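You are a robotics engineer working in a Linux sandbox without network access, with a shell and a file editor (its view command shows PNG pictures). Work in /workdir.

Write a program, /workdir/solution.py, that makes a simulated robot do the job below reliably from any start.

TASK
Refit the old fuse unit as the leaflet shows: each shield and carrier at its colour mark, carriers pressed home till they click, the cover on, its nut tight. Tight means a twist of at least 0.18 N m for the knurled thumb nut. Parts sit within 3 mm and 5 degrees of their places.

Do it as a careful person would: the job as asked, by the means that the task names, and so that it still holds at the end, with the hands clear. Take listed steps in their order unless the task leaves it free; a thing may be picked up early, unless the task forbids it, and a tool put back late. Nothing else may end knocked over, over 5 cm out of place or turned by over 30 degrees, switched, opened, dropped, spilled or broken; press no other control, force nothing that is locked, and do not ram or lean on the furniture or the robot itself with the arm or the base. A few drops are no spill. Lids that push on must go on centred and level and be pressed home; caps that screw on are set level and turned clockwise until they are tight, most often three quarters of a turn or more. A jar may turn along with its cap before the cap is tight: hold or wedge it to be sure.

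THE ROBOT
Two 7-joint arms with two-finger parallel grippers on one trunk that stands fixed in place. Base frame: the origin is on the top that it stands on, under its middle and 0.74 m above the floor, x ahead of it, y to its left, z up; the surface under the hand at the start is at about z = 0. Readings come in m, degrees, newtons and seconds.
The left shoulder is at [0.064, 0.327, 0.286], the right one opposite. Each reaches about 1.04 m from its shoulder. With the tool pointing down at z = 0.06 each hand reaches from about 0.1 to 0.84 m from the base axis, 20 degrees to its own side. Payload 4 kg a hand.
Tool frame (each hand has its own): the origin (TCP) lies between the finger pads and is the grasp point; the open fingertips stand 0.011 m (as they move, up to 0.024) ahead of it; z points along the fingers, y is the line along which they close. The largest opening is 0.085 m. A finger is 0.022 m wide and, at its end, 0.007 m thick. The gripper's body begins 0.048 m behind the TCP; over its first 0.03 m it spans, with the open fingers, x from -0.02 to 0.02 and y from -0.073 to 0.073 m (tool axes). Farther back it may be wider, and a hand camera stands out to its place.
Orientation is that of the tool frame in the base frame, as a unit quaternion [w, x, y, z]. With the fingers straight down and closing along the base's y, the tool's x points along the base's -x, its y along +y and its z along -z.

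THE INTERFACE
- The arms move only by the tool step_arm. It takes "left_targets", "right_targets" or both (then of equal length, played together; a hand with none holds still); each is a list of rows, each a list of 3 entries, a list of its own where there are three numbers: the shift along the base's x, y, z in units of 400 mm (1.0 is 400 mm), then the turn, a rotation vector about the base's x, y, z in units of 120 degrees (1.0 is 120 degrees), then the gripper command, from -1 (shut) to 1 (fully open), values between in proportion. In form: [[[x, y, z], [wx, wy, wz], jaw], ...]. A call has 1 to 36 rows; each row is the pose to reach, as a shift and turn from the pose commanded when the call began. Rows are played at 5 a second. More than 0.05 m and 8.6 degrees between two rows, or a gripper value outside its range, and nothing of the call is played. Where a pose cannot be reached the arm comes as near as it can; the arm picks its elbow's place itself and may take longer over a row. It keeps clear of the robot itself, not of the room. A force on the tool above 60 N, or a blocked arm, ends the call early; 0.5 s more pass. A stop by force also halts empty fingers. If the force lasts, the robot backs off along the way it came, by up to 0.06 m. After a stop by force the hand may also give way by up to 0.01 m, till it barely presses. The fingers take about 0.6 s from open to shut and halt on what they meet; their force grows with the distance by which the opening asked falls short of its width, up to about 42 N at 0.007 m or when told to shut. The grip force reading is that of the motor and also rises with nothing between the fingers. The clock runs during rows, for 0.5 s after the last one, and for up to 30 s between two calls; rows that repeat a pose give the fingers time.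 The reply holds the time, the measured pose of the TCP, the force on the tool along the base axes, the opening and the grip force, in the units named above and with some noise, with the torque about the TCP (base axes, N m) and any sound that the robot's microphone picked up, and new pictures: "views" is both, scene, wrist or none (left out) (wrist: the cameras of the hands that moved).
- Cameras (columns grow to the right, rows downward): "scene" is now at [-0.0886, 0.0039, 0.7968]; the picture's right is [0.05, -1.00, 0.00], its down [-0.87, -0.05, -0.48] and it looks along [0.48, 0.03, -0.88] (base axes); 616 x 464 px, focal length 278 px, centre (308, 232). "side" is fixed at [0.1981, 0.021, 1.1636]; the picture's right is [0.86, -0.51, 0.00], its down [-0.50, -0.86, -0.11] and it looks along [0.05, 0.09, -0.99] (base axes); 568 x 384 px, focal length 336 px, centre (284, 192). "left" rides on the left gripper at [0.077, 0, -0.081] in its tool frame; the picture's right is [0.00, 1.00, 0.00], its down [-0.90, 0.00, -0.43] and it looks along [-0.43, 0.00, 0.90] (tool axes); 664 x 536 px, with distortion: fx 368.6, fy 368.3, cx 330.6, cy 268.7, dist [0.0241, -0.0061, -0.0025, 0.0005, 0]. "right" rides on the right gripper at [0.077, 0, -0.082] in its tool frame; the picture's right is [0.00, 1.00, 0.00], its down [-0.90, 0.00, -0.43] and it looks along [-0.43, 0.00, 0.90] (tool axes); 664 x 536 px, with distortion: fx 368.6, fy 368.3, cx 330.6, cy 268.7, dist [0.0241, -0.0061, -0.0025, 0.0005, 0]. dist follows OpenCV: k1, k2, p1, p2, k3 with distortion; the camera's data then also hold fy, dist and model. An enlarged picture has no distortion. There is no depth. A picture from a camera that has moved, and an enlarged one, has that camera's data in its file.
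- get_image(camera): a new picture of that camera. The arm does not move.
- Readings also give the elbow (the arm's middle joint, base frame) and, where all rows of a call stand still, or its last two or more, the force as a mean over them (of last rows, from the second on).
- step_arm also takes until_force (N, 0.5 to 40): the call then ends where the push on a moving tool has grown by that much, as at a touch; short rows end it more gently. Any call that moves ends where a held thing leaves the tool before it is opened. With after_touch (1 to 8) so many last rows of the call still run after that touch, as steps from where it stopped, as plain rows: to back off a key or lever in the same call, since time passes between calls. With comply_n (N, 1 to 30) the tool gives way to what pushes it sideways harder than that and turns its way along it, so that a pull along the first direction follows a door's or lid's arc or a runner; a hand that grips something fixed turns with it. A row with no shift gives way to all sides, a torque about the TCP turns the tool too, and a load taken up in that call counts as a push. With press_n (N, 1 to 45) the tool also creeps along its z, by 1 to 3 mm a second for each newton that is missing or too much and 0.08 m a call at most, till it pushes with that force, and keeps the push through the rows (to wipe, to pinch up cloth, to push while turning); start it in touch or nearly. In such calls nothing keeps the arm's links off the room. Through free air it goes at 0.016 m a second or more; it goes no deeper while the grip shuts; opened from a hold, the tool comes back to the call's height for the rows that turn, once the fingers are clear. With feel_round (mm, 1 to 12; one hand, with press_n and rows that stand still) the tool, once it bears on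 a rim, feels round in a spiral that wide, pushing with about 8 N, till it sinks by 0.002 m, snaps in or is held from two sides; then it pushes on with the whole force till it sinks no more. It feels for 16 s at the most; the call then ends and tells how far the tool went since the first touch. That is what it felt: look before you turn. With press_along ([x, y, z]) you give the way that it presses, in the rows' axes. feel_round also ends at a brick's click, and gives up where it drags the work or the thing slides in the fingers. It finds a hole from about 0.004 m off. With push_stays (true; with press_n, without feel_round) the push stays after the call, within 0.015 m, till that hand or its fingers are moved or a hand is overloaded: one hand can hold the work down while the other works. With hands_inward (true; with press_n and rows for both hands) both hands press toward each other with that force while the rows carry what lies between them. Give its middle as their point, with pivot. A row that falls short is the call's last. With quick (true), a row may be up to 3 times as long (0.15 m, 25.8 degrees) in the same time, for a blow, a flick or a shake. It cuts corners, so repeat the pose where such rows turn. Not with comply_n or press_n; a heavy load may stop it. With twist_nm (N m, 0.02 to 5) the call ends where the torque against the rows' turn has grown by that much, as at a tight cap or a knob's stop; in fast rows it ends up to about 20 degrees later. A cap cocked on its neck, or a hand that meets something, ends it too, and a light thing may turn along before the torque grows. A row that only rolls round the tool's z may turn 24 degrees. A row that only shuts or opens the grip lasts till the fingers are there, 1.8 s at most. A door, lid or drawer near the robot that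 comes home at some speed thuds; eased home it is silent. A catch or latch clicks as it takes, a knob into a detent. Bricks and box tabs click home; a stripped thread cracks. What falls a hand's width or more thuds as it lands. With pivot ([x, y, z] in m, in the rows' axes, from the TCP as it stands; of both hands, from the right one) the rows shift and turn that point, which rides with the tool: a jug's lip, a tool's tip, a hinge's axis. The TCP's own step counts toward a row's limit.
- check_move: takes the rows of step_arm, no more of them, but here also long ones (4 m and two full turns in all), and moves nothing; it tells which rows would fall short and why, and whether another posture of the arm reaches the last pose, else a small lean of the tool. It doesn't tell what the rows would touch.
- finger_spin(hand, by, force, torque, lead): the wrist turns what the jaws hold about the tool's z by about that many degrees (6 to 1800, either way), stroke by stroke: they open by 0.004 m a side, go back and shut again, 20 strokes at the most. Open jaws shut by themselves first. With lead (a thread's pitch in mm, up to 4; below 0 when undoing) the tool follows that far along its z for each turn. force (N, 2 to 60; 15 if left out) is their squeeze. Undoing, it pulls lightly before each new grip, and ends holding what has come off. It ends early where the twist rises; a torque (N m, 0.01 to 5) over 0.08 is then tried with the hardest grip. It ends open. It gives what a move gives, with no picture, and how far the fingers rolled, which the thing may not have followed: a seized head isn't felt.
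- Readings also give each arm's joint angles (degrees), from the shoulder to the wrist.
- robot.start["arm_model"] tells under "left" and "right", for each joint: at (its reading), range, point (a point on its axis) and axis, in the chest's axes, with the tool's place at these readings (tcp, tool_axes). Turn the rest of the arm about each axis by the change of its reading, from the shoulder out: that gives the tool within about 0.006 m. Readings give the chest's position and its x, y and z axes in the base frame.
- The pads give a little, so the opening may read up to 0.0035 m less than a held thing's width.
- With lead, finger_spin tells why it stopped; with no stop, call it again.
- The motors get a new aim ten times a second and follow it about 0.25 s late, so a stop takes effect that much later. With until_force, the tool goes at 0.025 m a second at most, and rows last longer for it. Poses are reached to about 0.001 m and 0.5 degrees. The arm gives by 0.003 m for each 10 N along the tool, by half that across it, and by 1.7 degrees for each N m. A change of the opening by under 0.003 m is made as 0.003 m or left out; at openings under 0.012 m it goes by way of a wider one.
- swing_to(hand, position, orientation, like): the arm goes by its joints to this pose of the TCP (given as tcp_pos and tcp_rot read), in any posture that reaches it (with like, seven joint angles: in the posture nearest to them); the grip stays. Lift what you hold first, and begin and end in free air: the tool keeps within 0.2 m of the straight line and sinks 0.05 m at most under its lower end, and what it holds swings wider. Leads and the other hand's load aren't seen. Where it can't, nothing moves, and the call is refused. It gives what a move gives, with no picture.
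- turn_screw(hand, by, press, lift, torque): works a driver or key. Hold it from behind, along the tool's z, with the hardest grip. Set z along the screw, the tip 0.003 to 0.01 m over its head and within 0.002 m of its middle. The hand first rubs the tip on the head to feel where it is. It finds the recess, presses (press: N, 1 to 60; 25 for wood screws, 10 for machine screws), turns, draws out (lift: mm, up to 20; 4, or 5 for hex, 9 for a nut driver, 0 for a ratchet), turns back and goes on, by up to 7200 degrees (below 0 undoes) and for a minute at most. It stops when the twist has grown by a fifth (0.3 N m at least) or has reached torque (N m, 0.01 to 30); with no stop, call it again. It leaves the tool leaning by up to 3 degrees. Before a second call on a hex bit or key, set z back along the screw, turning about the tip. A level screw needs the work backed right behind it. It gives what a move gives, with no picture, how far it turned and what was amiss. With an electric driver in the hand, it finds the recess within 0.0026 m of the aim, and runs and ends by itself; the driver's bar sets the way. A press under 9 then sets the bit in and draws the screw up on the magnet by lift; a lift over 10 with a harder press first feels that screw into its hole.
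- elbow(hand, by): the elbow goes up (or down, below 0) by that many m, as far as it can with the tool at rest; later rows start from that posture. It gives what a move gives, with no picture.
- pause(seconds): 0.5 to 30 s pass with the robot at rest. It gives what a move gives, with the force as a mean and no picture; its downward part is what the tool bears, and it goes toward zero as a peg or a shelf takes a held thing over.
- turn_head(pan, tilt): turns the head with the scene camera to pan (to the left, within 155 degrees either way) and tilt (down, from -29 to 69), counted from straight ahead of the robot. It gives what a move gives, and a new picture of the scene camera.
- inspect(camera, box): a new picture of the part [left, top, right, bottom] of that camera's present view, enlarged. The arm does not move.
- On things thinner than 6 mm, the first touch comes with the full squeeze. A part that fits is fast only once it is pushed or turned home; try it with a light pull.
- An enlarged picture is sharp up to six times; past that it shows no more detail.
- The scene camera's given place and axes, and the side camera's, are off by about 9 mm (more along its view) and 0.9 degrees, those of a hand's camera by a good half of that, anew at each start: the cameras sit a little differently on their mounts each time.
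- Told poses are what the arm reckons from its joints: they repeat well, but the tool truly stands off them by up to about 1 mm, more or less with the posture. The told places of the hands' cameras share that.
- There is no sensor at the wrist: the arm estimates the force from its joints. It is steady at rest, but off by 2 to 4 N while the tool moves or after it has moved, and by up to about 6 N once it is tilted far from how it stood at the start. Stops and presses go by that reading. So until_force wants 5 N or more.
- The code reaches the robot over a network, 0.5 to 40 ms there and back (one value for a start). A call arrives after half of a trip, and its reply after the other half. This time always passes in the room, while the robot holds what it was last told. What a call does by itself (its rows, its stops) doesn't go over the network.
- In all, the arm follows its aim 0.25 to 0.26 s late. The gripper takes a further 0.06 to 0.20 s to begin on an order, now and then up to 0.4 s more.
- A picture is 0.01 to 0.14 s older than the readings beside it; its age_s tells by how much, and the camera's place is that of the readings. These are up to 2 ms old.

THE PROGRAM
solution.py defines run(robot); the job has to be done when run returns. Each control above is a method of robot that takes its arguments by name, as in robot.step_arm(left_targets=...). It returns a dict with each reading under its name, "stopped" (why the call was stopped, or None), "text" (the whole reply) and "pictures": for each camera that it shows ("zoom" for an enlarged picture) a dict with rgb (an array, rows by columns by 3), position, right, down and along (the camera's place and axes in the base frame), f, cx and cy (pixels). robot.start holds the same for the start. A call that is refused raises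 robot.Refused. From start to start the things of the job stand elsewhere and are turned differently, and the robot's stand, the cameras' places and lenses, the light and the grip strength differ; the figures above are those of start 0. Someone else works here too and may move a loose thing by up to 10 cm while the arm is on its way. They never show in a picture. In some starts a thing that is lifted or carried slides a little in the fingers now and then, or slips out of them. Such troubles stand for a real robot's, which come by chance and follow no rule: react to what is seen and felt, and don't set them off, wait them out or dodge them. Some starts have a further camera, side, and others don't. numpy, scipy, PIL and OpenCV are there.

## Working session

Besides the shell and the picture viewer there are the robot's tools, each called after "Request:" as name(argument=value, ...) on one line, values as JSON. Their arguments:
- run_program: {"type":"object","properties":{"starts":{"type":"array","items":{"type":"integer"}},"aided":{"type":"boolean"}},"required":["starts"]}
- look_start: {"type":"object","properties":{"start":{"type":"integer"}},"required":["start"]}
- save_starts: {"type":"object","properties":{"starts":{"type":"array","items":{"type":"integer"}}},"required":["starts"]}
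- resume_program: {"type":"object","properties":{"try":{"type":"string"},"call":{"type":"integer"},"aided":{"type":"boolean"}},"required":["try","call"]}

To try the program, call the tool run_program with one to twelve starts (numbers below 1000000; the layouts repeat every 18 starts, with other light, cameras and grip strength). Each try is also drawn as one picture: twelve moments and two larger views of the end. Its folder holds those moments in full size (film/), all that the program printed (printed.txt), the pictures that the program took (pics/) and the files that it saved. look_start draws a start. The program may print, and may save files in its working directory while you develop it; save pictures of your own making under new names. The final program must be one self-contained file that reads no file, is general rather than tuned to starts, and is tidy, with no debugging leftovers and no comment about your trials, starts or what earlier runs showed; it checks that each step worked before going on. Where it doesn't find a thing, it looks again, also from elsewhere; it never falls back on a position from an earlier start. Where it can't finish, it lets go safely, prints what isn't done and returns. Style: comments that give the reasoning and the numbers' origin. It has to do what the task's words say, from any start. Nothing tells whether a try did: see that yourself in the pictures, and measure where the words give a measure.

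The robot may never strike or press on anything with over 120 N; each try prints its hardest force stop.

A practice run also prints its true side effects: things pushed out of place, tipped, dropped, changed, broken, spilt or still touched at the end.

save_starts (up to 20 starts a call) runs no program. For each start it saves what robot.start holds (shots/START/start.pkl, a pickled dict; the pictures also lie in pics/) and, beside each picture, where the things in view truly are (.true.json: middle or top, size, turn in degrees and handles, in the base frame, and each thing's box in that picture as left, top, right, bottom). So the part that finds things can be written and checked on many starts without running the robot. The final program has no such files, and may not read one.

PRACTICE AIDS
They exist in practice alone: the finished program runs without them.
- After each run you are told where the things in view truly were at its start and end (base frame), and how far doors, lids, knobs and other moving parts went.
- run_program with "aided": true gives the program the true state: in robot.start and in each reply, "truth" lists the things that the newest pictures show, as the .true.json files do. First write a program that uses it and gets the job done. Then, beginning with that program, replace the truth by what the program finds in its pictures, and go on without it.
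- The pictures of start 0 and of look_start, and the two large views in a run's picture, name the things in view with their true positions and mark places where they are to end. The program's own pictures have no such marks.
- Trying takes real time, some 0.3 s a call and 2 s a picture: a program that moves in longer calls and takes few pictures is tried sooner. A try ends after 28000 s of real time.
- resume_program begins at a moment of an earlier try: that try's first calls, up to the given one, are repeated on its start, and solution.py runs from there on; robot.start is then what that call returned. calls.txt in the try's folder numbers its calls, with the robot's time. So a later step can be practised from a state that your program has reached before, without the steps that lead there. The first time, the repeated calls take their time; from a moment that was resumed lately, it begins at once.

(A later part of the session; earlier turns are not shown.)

```bash
cd /workdir && wc -l src/*.py && cat src/c_arm.py
```

```text
   187 src/a_geometry.py
   177 src/b_models.py
   349 src/c_arm.py
   257 src/d_sight.py
   251 src/e_find.py
   259 src/f_bench.py
   291 src/g_plan.py
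   174 src/h_scout.py
   358 src/i_job.py
  2303 total


# ---------------------------------------------------------------------------- the arms

FULL_OPENING = 85 * MM
PAD_HALF_WIDTH = 11 * MM
TOUCH = 8            # newtons; ends a guarded move, and is well over the force reading's 2 to 4 N of error
CLEAR = 1.5 * MM     # the least that the hand keeps from anything, on top of that thing's own margin


def tip_reach(opening):
    """How far the fingertips stand ahead of the TCP.

    They swing on a link; this arc gives the stated 11 mm when open and 24 mm at the most.
    """
    return math.sqrt((57.15 * MM) ** 2 - (opening / 2 - 5.4 * MM) ** 2) - 32.5 * MM


def finger_solids(opening):
    """Tips, pads and knuckles in the tool frame: stated sizes, the rest from pictures."""
    tip, inner = tip_reach(opening) / MM, opening / 2 / MM
    return [box((-width, width), (side * inner, side * (inner + thickness)), z)
            for side in (-1, 1)
            for width, thickness, z in ((11, 7, (tip - 7, tip)), (11, 13, (tip - 40, tip - 6)),
                                        (18, 31, (-60, tip - 40)))]


# The gripper's body, its neck, a plug on the neck, the camera and the camera's housing.
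PALM = [box((-20, 20), (-73, 73), (-95, -48)), post(42, (-200, -90)),
        box((-53, -30), (-18, 18), (-125, -80)), box((60, 101), (-17, 17), (-118, -77)),
        box((35, 83), (-46, 46), (-186, -138))]
PALM_BALLS = np.vstack([solid.balls() for solid in PALM])

# Upper arm, forearm and wrist run between these joints. The links are 46 mm in radius; the
# rest is for their bends and for the elbow, whose place the arm picks by itself.
LINKS = ((1, 3, 0.068), (3, 5, 0.062), (5, 6, 0.054))


@lru_cache
def hand_balls(opening, kind=None, grip=None):
    """The hand, and a thing of this kind in this grip, as balls in the tool frame."""
    load = placed(kind.solids, grip.pose) if kind else []
    return np.vstack([PALM_BALLS] + [solid.balls() for solid in finger_solids(opening) + load])


def balls_at(balls, poses):
    middles = np.einsum("nij,bj->nbi", poses[:, :3, :3], balls[:, :3]) + poses[:, None, :3, 3]
    return np.concatenate([middles, np.broadcast_to(balls[:, 3:], (*middles.shape[:2], 1))], 2)


class Chain:
    """One arm's kinematics from the robot's own arm model. A posture is seven joint angles."""

    def __init__(self, start, side):
        model = start["arm_model"][side]
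        axes = np.array(start["chest axes"])
        chest = frame_of(start["chest position"], axes[0], axes[2])
        self.home, self.limits = np.radians(model["at"]), np.radians(model["range"])
        self.points = carried(chest, model["point"])
        self.axes = normed(np.array(model["axis"]) @ chest[:3, :3].T)
        self.tool = chest @ frame_of(model["tcp"], model["tool_axes"][0], model["tool_axes"][2])
        # With all joints at zero the arm stands straight up, which shows its lengths.
        self.upright, joints, axes = (value[0] for value in self.forward(np.zeros(7)))
        self.signs = np.sign(axes.sum(1))
        self.shoulder = np.array([*joints[0, :2], joints[1, 2]])
        self.lengths = np.diff([*joints[[1, 3, 5], 2], self.upright[2, 3]])

    def forward(self, postures):
        """For each posture the tool's pose, a point on each joint, and each joint's axis."""
        turns = np.atleast_2d(postures) - self.home
        poses = np.tile(np.eye(4), (len(turns), 1, 1))
        joints, axes = np.empty((2, len(turns), 7, 3))
        for index, (point, axis) in enumerate(zip(self.points, self.axes)):
            joints[:, index] = poses[:, :3, :3] @ point + poses[:, :3, 3]
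            axes[:, index] = poses[:, :3, :3] @ axis
            step = Rotation.from_rotvec(turns[:, index, None] * axis).as_matrix()
            poses[:, :3, :3] = poses[:, :3, :3] @ step
            poses[:, :3, 3] = joints[:, index] - poses[:, :3, :3] @ point
        return poses @ self.tool, joints, axes

    def follow(self, postures, pose):
        """Bring postures to a near pose with the least joint motion; tell which got there."""
        for _ in range(5):
            poses, joints, axes = self.forward(postures)
            turns = Rotation.from_matrix(pose[:3, :3] @ poses[:, :3, :3].transpose(0, 2, 1))
            misses = np.hstack([pose[:3, 3] - poses[:, :3, 3], 0.3 * turns.as_rotvec()])
            rates = np.concatenate([np.cross(axes, poses[:, None, :3, 3] - joints), 0.3 * axes], 2)
            damped = rates.transpose(0, 2, 1) @ rates + 1e-5 * np.eye(6)
            postures = postures + (rates @ np.linalg.solve(damped, misses[..., None]))[..., 0]
        return postures, np.linalg.norm(misses, axis=1) < 0.2 * MM

    def slack(self, postures):
        """How far the tightest joint is from where it should stop.

        Near a limit the arm would swing its elbow elsewhere, so 4 degrees are kept from it.
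        The elbow's bend follows from the reach alone, and may come closer.
        """
        spare = np.minimum(postures - self.limits[:, 0], self.limits[:, 1] - postures)
        return (spare - np.array([4, 4, 4, 0.7, 4, 4, 4]) * DEG).min(-1)

    def postures(self, pose):
        """Postures for a tool pose, with the elbow up or swung aside by up to 60 degrees."""
        upper, fore, hand = self.lengths
        wrist = pose[:3, 3] - hand * pose[:3, 2] - self.shoulder
        span = np.linalg.norm(wrist)
        # The elbow's limit keeps the wrist 0.243 m from the shoulder.
        if not 0.245 < span < upper + fore - 0.01:
            return np.zeros((0, 7))
        above, aside, toward = frame_of((0, 0, 0), UP, wrist)[:3, :3].T
        along = (span ** 2 + upper ** 2 - fore ** 2) / (2 * span)
        swings = np.arange(-60, 61, 20)[:, None] * DEG
        elbows = along * toward + math.sqrt(upper ** 2 - along ** 2) * (
            np.cos(swings) * above + np.sin(swings) * aside)
        hinges = normed(np.cross(elbows, wrist - elbows))
        first, second = (np.stack([np.cross(hinges, link), hinges, link], 2)
                         for link in (normed(elbows), normed(wrist - elbows)))
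        bend = np.full((len(swings), 1), math.acos(first[0, :, 2] @ second[0, :, 2]))
        last = second.transpose(0, 2, 1) @ pose[:3, :3] @ self.upright[:3, :3].T
        found = np.vstack([np.hstack([shoulder, bend, roll])
                           for shoulder in self.ball_joint(first) for roll in self.ball_joint(last)])
        # That ignores the few millimetres of offset between the links; follow() takes them up.
        found, reached = self.follow(found * self.signs, pose)
        found = (found + math.pi) % (2 * math.pi) - math.pi
        # Keeping the shoulder's turn and both links' rolls small keeps all postures in one family,
        # with short ways between them, and none that reaches round behind the mast.
        untwisted = (np.abs(found[:, [0, 2, 4]]) < np.array([128, 92, 120]) * DEG).all(1)
        return found[reached & untwisted & (self.slack(found) > 0)]

    @staticmethod
    def ball_joint(turns):
        """The two sets of roll, bend, roll angles that give each rotation."""
        angles = np.column_stack([np.arctan2(turns[:, 1, 2], turns[:, 0, 2]),
                                  np.arccos(np.clip(turns[:, 2, 2], -1, 1)),
                                  np.arctan2(turns[:, 2, 1], -turns[:, 2, 0])])
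        return angles, angles * [1, -1, 1] + [math.pi, 0, math.pi]

    def link_balls(self, joints):
        """The links as balls, for each set of joint points, from the middle of the upper arm on."""
        shares = np.linspace(1 / 6, 1, 6)[:, None]
        links = [np.concatenate([joints[:, [start]] * (1 - shares) + joints[:, [end]] * shares,
                                 np.full((len(joints), len(shares), 1), radius)], 2)
                 for start, end, radius in LINKS]
        return np.concatenate(links, 1)[:, 2:]

    def solids(self, posture, opening):
        """The moving part of the arm as solids."""
        pose, joints, _ = (value[0] for value in self.forward(posture))
        links = [rod(joints[start], joints[end], radius).grown(np.array([0, 0, 0.05]))
                 for start, end, radius in LINKS]
        return links + placed(PALM + finger_solids(opening), pose)

    @cached_property
    def foot(self):
        """The column under the shoulder, with the socket block at its back."""
        return placed([post(49, (0, 200)), box((-72, 0), (-40, 40), (0, 90)), post(64, (200, 335))],
                      frame((*self.shoulder[:2], 0)))


def effort(start, ends):
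    """The cost of going from one posture to others.

    The longest joint travel sets the time; an elbow that ends swung aside costs extra.
    """
    travel = np.abs(ends - start)
    return travel.max(-1) + 0.2 * travel.sum(-1) + 0.5 * np.abs(ends[..., 2])


class Arm:
    """One arm: its readings, its moves and what it holds."""

    def __init__(self, robot, side):
        self.robot, self.side, self.chain = robot, side, Chain(robot.start, side)
        self.asked_opening = FULL_OPENING
        self.load = None           # the Thing in the fingers
        self.grip = None           # how it is held
        self.fallen = None         # a Thing that has left the fingers, where it was last held
        self.refuge = None         # the pose in free air from which the hand has come down
        self.correction = None     # from the camera's told place to its true one
        self.read(robot.start)
        # Where the camera sits on the tool, as told; it gives the tool's pose for a picture.
        self.mount = inverse(self.pose) @ camera_pose(robot.start["pictures"][side])

    def read(self, reply):
        w, x, y, z = reply[f"{self.side}_tcp_rot"]
        self.pose = frame(reply[f"{self.side}_tcp_pos"], Rotation.from_quat([x, y, z, w]).as_rotvec())
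        self.posture = np.radians(reply[f"{self.side}_joint angles"])
        self.opening = reply[f"{self.side}_gripper_width"]
        self.reply = reply

    def call(self, control, **arguments):
        """Run a control, and raise a Setback if it is refused or if the load is gone after it."""
        try:
            self.read(control(**arguments))
        except self.robot.Refused as reason:
            raise Refusal(f"refused: {reason}") from None
        # The pads give by up to 3.5 mm; less than that, and the fingers have shut on nothing.
        if self.load and self.opening < self.grip.width - 5 * MM:
            self.fallen = self.unload()
            raise Setback(f"the {self.fallen} left the fingers")

    def unload(self):
        thing, self.load = self.load, None
        thing.pose = self.pose @ self.grip.pose
        return thing

    def rows(self, steps, **options):
        """Play rows, each a shift and a rotation vector from the pose now commanded."""
        jaw = 2 * self.asked_opening / FULL_OPENING - 1
        rows = [[[float(value) / 0.4 for value in step[:3]],
                 [float(value) / (120 * DEG) for value in step[3:]], float(jaw)] for step in steps]
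        self.call(self.robot.step_arm, **{f"{self.side}_targets": rows}, **options)

    def shift(self, offset, turn=(0, 0, 0), stride=25 * MM, **options):
        """Move in a straight line, and rest for a row so that the arm catches up."""
        count = math.ceil(max(np.linalg.norm(offset) / stride, np.linalg.norm(turn) / (7 * DEG), 1))
        shares = np.append(np.linspace(0, 1, min(count, 35) + 1)[1:], 1)
        self.rows(shares[:, None] * np.append(offset, turn), **options)

    def line(self, pose, **options):
        self.shift(pose[:3, 3] - self.pose[:3, 3], rotation_vector(pose @ inverse(self.pose)), **options)

    def settle(self, pose):
        """Take out the last of the miss at a pose; the joints stick, and stop up to 1 mm short."""
        for _ in range(3):
            distance, angle = apart(self.pose, pose)
            if distance < 0.25 * MM and angle < 0.2 * DEG:
                return
            self.line(pose)

    def dip(self, pose, force=TOUCH, **options):
        """Go toward a pose until something is met; retreat() leads back. Tells whether it got there."""
        self.refuge = self.pose if self.refuge is None else self.refuge
        self.line(pose, until_force=force, **options)
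        return apart(self.pose, pose)[0] < 2.5 * MM

    def bear_down(self, force, rows=4, **options):
        """Push straight down with a force; the push ends with the call."""
        self.rows(np.zeros((rows, 6)), press_n=force, press_along=[0, 0, -1], **options)

    def retreat(self):
        refuge, self.refuge = self.refuge, None
        if refuge is not None:
            self.line(refuge)

    def set_fingers(self, opening):
        if min(opening, FULL_OPENING) != self.asked_opening:
            self.asked_opening = min(opening, FULL_OPENING)
            self.rows(np.zeros((2, 6)))

    def look(self):
        """A new view from the hand's camera, which also tells where the tool now stands."""
        view = View(self.robot.get_image(camera=self.side)["pictures"][self.side], self.correction)
        self.pose = view.told @ inverse(self.mount)
        return view

    def hand_solids(self):
        """The fingers and their load, where they are now."""
        load = placed(self.load.kind.solids, self.grip.pose) if self.load else []
        return placed(finger_solids(self.opening) + load, self.pose)

    def balls(self):
        return hand_balls(self.opening, self.load.kind, self.grip) if self.load else hand_balls(self.opening)

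    def reach(self, pose, lift, balls, solids):
        """Postures with the tool shifted off a pose by `lift`, from which it can go straight there."""
        levels = np.array([frame(share * lift) @ pose for share in np.linspace(1, 0, 4)])
        if gaps(balls_at(balls, levels), solids).min() < CLEAR:
            return np.zeros((0, 7))
        tops = track = self.chain.postures(levels[0])
        if not len(tops):
            return tops
        room = np.full(len(tops), np.inf)
        for level in levels:
            track, good = self.chain.follow(track, level)
            good &= (self.chain.slack(track) > 0) & (np.abs(track - tops).max(1) < 35 * DEG)
            links = self.chain.link_balls(self.chain.forward(track)[1])
            room = np.minimum(room, np.where(good, gaps(links, solids).min(0), -1))
        # Postures that are much more cramped than the best are left out.
        return tops[room > np.clip(0.7 * room.max(), 0, 20 * MM)]

    def clearances(self, postures, balls, solids):
        """For each posture and each solid, how far the arm stays from it."""
        poses, joints, _ = self.chain.forward(postures)
        return np.minimum(gaps(balls_at(balls, poses), solids), gaps(self.chain.link_balls(joints), solids)).T

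    def route(self, start, goal, balls, solids):
        """Postures that lead to the goal along straight joint lines clear of the solids, or None."""
        ends = np.array([start, goal])
        # 12 mm to spare, except round solids that the ends themselves are nearer to.
        wanted = np.minimum(12 * MM, self.clearances(ends, balls, solids).min(0) - 1 * MM)

        def clear(first, last):
            count = 2 + int(np.abs(last - first).max() / (2 * DEG))
            return (self.clearances(np.linspace(first, last, count), balls, solids) > wanted).all()

        if clear(start, goal):
            return [goal]
        # Ways round: the direct way with the arm raised high, where the wrist is free to turn; the
        # direct way lifted by several heights; and postures scattered about those and about the ends.
        stops = []
        for posture in np.linspace(start, goal, 5):
            stops += [np.array([share * posture[0], *np.radians([20, 0, 80]), *posture[4:]]) for share in (1, 0.5)]
            pose = self.chain.forward(posture)[0][0]
            for height in (0.04, 0.09, 0.16, 0.25):
                posture = self.chain.follow(posture, raised(pose, height))[0][0]
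                stops.append(posture)
        scatter = np.random.default_rng(0).normal
        stops = np.vstack([stops, *(scatter([*stops, *ends.repeat(10, 0)], size * DEG) for size in (8, 15, 25, 35))])
        stops = stops[(self.chain.slack(stops) > 0) & (self.clearances(stops, balls, solids) > wanted).all(1)]
        nodes = np.vstack([ends, stops])
        # A short way for the tool is also a low one, so that a load that slips doesn't fall far.
        tools = self.chain.forward(nodes)[0][:, :3, 3]
        costs = effort(nodes[:, None], nodes[None]) ** 1.2 + 0.5 + 5 * np.linalg.norm(tools[:, None] - tools, axis=2)
        for _ in range(150):
            previous = dijkstra(costs, indices=1, return_predecessors=True)[1]
            if previous[0] < 0:
                break
            path = [0]
            while path[-1] != 1:
                path.append(previous[path[-1]])
            blocked = next((leg for leg in zip(path, path[1:]) if not clear(*nodes[list(leg)])), None)
            if blocked is None:
                return list(nodes[path[1:]])
            costs[blocked] = costs[blocked[::-1]] = np.inf
        return None

    def swing(self, goal):
        """Go along the straight joint line to a posture."""
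        poses = self.chain.forward(np.linspace(self.posture, goal, 15))[0]
        path = poses[:, :3, 3]
        x, y, z, w = Rotation.from_matrix(poses[-1, :3, :3]).as_quat().tolist()
        # swing_to keeps the tool within 0.2 m of the straight line and at most 0.05 m under its lower
        # end. A line that strays farther is halved, and so is a long one that is refused all the same.
        stray = np.linalg.norm(path - np.linspace(path[0], path[-1], 15), axis=1).max()
        halve = stray > 0.17 or path[:, 2].min() < min(path[0, 2], path[-1, 2]) - 0.04
        if not halve:
            try:
                self.call(self.robot.swing_to, hand=self.side, position=path[-1].tolist(),
                          orientation=[w, x, y, z], like=np.degrees(goal).tolist())
            except Refusal:
                halve = np.abs(goal - self.posture).max() > 20 * DEG
                if not halve:
                    raise
        if halve:
            self.swing((self.posture + goal) / 2)
            self.swing(goal)
        distance, angle = apart(self.pose, poses[-1])
        if distance > 10 * MM or angle > 3 * DEG:
            raise Setback(f"the {self.side} arm stopped short")
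```

```bash
cd /workdir && cat t29.py && cat src/h_scout.py
```

```text
from sv import *
import time
sc,v,d=snap(rundir(30,45),37); b=sc.bench; p=sc.planner
st=load('runs/031_start45/state.pkl'); pic=load('runs/031_start45/scene.pkl')['pictures']['scene']
for a in b.arms: a.read(st)
print('leaflet',b.leaflet[:3,3]*1e3)
V=View(pic,d['head']); b.follow_leaflet(V); print('leaflet',b.leaflet[:3,3]*1e3); print([short(t) for t in b.study(V,small=False)])
arm=b.arms[1]
S=b.obstacles(arm,p.parked[p.other(arm)])+[CLUTTER]
C=arm.clearances(np.array([arm.posture,p.parked[arm]]),arm.balls(),S)
for r in C:
    for i in np.argsort(r)[:4]: print(round(r[i]*1e3,1),(S[i].pose[:3,3]*1e3).round(),(S[i].half*1e3).round(),end=' | ')
    print()
t0=time.time(); r=arm.route(arm.posture,p.parked[arm],arm.balls(),S); print(r and [np.degrees(q).round() for q in r],time.time()-t0)
for s in range(12):
    g=np.random.default_rng(s); q=arm.posture+g.normal(0,.3*DEG,7); t0=time.time()
    r=arm.route(q,p.parked[arm],arm.balls(),S); print(r and len(r),round(time.time()-t0,1),end='; ')


# ---------------------------------------------------------------------------- looking round

HEAD_TILT = 62       # degrees; this shows the table from the mast's foot to the leaflet
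ZOOM = 3             # gives the head camera about a pixel to the millimetre
FAINT = 0.5          # a plain view of a part matches by 0.6 to 1, a misreading mostly by less than this
PARTS = [*itertools.product((SHIELD, CARRIER), MARK_TINTS), (COVER, ""), (NUT, "")]


class Scout:
    """Moves the arms through free air, and looks round with the head and both hands."""

    def __init__(self, robot):
        self.robot = robot
        self.arms = [Arm(robot, side) for side in ("left", "right")]
        self.bench = Bench(self.arms)
        self.planner = Planner(self.bench)
        self.head_correction = None

    def go(self, arm, goal):
        """Take an arm to a posture by a clear way."""
        # The arm picks its elbow's place by itself, so a posture is only ever met to a few degrees.
        if np.abs(arm.posture - goal).max() < 8 * DEG and apart(arm.pose, arm.chain.forward(goal)[0][0])[0] < 10 * MM:
            return
        solids = self.bench.obstacles(arm, self.planner.other(arm).posture, but=arm.load) + [CLUTTER]
        route = arm.route(arm.posture, goal, arm.balls(), solids)
        if route is None:
            raise Setback(f"no clear way for the {arm.side} arm")
        for posture in route:
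            arm.swing(posture)

    def park(self, arms):
        for arm in arms:
            self.go(arm, self.planner.parked[arm])

    def travel(self, arm, postures):
        """Take an arm to the nearest of these postures, with the other arm out of its way."""
        postures = np.atleast_2d(postures)
        self.park([self.planner.other(arm)])
        self.go(arm, postures[np.argmin(effort(arm.posture, postures))])

    def head_view(self):
        return View(self.robot.get_image(camera="scene")["pictures"]["scene"], self.head_correction)

    def glance(self):
        """Bring the large things up to date, since someone may have moved them into the arms' way."""
        view = self.head_view()
        self.bench.follow_leaflet(view)
        self.bench.study(view, small=False)
        return view

    def zoom(self, corner, opposite):
        window = np.rint([*corner, *opposite]).astype(int).tolist()
        return View(self.robot.inspect(camera="scene", box=window)["pictures"]["zoom"], self.head_correction)

    def outline(self):
        """Find the unit, the table and the leaflet roughly, in the head camera's whole picture."""
        bench = self.bench
        for pan in (0, 15, -15):
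            self.robot.turn_head(pan=pan, tilt=HEAD_TILT)
            view = self.head_view()
            bench.unit = sight_unit(view)
            if bench.unit is not None:
                bench.outline_table(view)
                bench.follow_leaflet(view)
                if bench.leaflet is not None:
                    return view
        raise Setback("the unit or its leaflet is not in view")

    def calibrate_hand(self, arm):
        """Look at the unit from three sides to find where a hand's camera truly sits. Gives the views."""
        bench, sightings = self.bench, []
        # Views from opposite sides tell an offset of the camera from one of the unit, views from
        # different heights tell it from a lean, and views of both ends give the camera's roll.
        stations = [self.planner.viewpoint(arm, carried(bench.unit, (along, 0, 0)), distance, yaw * DEG)
                    for along, distance, yaw in ((-0.08, 0.19, 90), (0, 0.29, 0), (0.08, 0.19, -90), (0, 0.29, 180))]
        stations = [postures for postures in stations if len(postures)]
        while stations and len(sightings) < 3:
            nearest = np.argmin([effort(arm.posture, postures).min() for postures in stations])
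            try:
                self.travel(arm, stations.pop(nearest))
                view = arm.look()
                sightings.append((view, locate_unit(view, bench.unit)))
            except Setback as reason:
                print(f"Looking from elsewhere: {reason}")
        if len(sightings) < 2:
            raise Setback(f"the {arm.side} camera cannot be calibrated")
        arm.correction, bench.unit = calibrate(sightings, bench.unit)
        for view, _ in sightings:
            view.pose = view.told @ arm.correction
        return [view for view, _ in sightings]

    def prepare(self):
        """Calibrate the three cameras on the unit and find the parts. Gives the ways' colours."""
        bench = self.bench
        self.park(self.arms)
        whole = self.outline()
        pixels = whole.pixels(CASE.at(bench.unit).corners)
        close = self.zoom(np.maximum(pixels.min(0) - 10, 0), np.minimum(pixels.max(0) + 10, whole.size))
        seen = locate_unit(close, bench.unit)
        views = [view for arm in self.arms for view in self.calibrate_hand(arm)]
        # The hands have now told where the unit truly is; all that the head saw is off alike.
        error = bench.unit @ inverse(seen)
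        self.head_correction = inverse(whole.told) @ error @ whole.told
        whole.pose = error @ whole.told
        bench.outline_table(whole)
        bench.leaflet = error @ bench.leaflet
        self.search(PARTS, least_match=0)
        return bench.read_marks(views)

    def survey(self):
        """Go over the table with the head camera, in overlapping enlarged tiles."""
        bench = self.bench
        self.park(self.arms)
        bench.bare[:] = False
        bench.drop_doubles(math.inf)
        whole = self.glance()
        size = np.array(whole.size)
        tile = size / ZOOM
        pixels = np.clip(whole.pixels(bench.cells[bench.table & bench.within_reach()]), 0, size)
        first, last = pixels.min(0), np.maximum(pixels.max(0) - tile, pixels.min(0))
        # They overlap by a fifth, so that a part on a border is whole in one of them.
        counts = 1 + np.ceil((last - first) / (0.8 * tile)).astype(int)
        for corner in itertools.product(*map(np.linspace, first, last, counts)):
            bench.study(self.zoom(corner, np.minimum(corner + tile, size)))

    def peek(self, target):
        """Look at a place with whichever hand gets a clear view of it soonest."""
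        fixtures, options = self.bench.fixtures(), []
        for arm, yaw, lean in itertools.product(self.arms, range(0, 360, 45), (0, -25, 25)):
            postures = self.planner.viewpoint(arm, target, 0.33, yaw * DEG, lean * DEG)
            if len(postures):
                eye = (arm.chain.forward(postures[0])[0][0] @ arm.mount)[:3, 3]
                around = target + 0.05 * np.column_stack([circle(8), np.zeros(8)])
                hidden = np.any([solid.hides(eye, around) for solid in fixtures], 0).mean()
                cost = self.planner.delay(arm, postures).min() + 12 * hidden + abs(lean) / 15
                options.append((cost, arm, postures))
        for _, arm, postures in sorted(options, key=lambda option: option[0])[:4]:
            try:
                self.travel(arm, postures)
            except Setback as reason:
                print(f"Looking from elsewhere: {reason}")
            else:
                self.bench.study(arm.look())
                return

    def search(self, wanted, least_match=FAINT):
        """Survey the table; then, while any of these parts is missing, peek where the head can't see."""
        self.survey()
        unseen = self.bench.unseen()
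        for _ in range(12):
            unseen &= self.bench.unseen()
            sightings = [self.bench.known(*part) for part in wanted]
            if all(thing and thing.match >= least_match for thing in sightings) or not unseen.any():
                return
            # The most promising place has much unseen table round it, and lies before the robot, near the unit.
            spans = np.linalg.norm(self.bench.cells - self.bench.unit[:3, 3], axis=2)
            likely = np.exp(-(spans / 0.55) ** 4 - ((self.bench.cells[..., 0] - 0.3) / 0.3) ** 6)
            promise = cv2.GaussianBlur(unseen * likely, (0, 0), 4) * unseen
            target = self.bench.cells.reshape(-1, 3)[np.argmax(promise)]
            unseen &= np.linalg.norm(self.bench.cells - target, axis=2) > 0.06
            self.peek(target)

    def find(self, kind, colour):
        """A part's best sighting. If that is faint, look closer; if there is none, look everywhere."""
        thing = self.bench.known(kind, colour)
        if thing and thing.match < FAINT:
            self.peek(thing.place)
        if not self.bench.known(kind, colour):
            self.search([(kind, colour)])
        if not self.bench.known(kind, colour):
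            raise Setback(f"the {name_of(kind, colour)} is nowhere to be seen")
        return self.bench.known(kind, colour)
```

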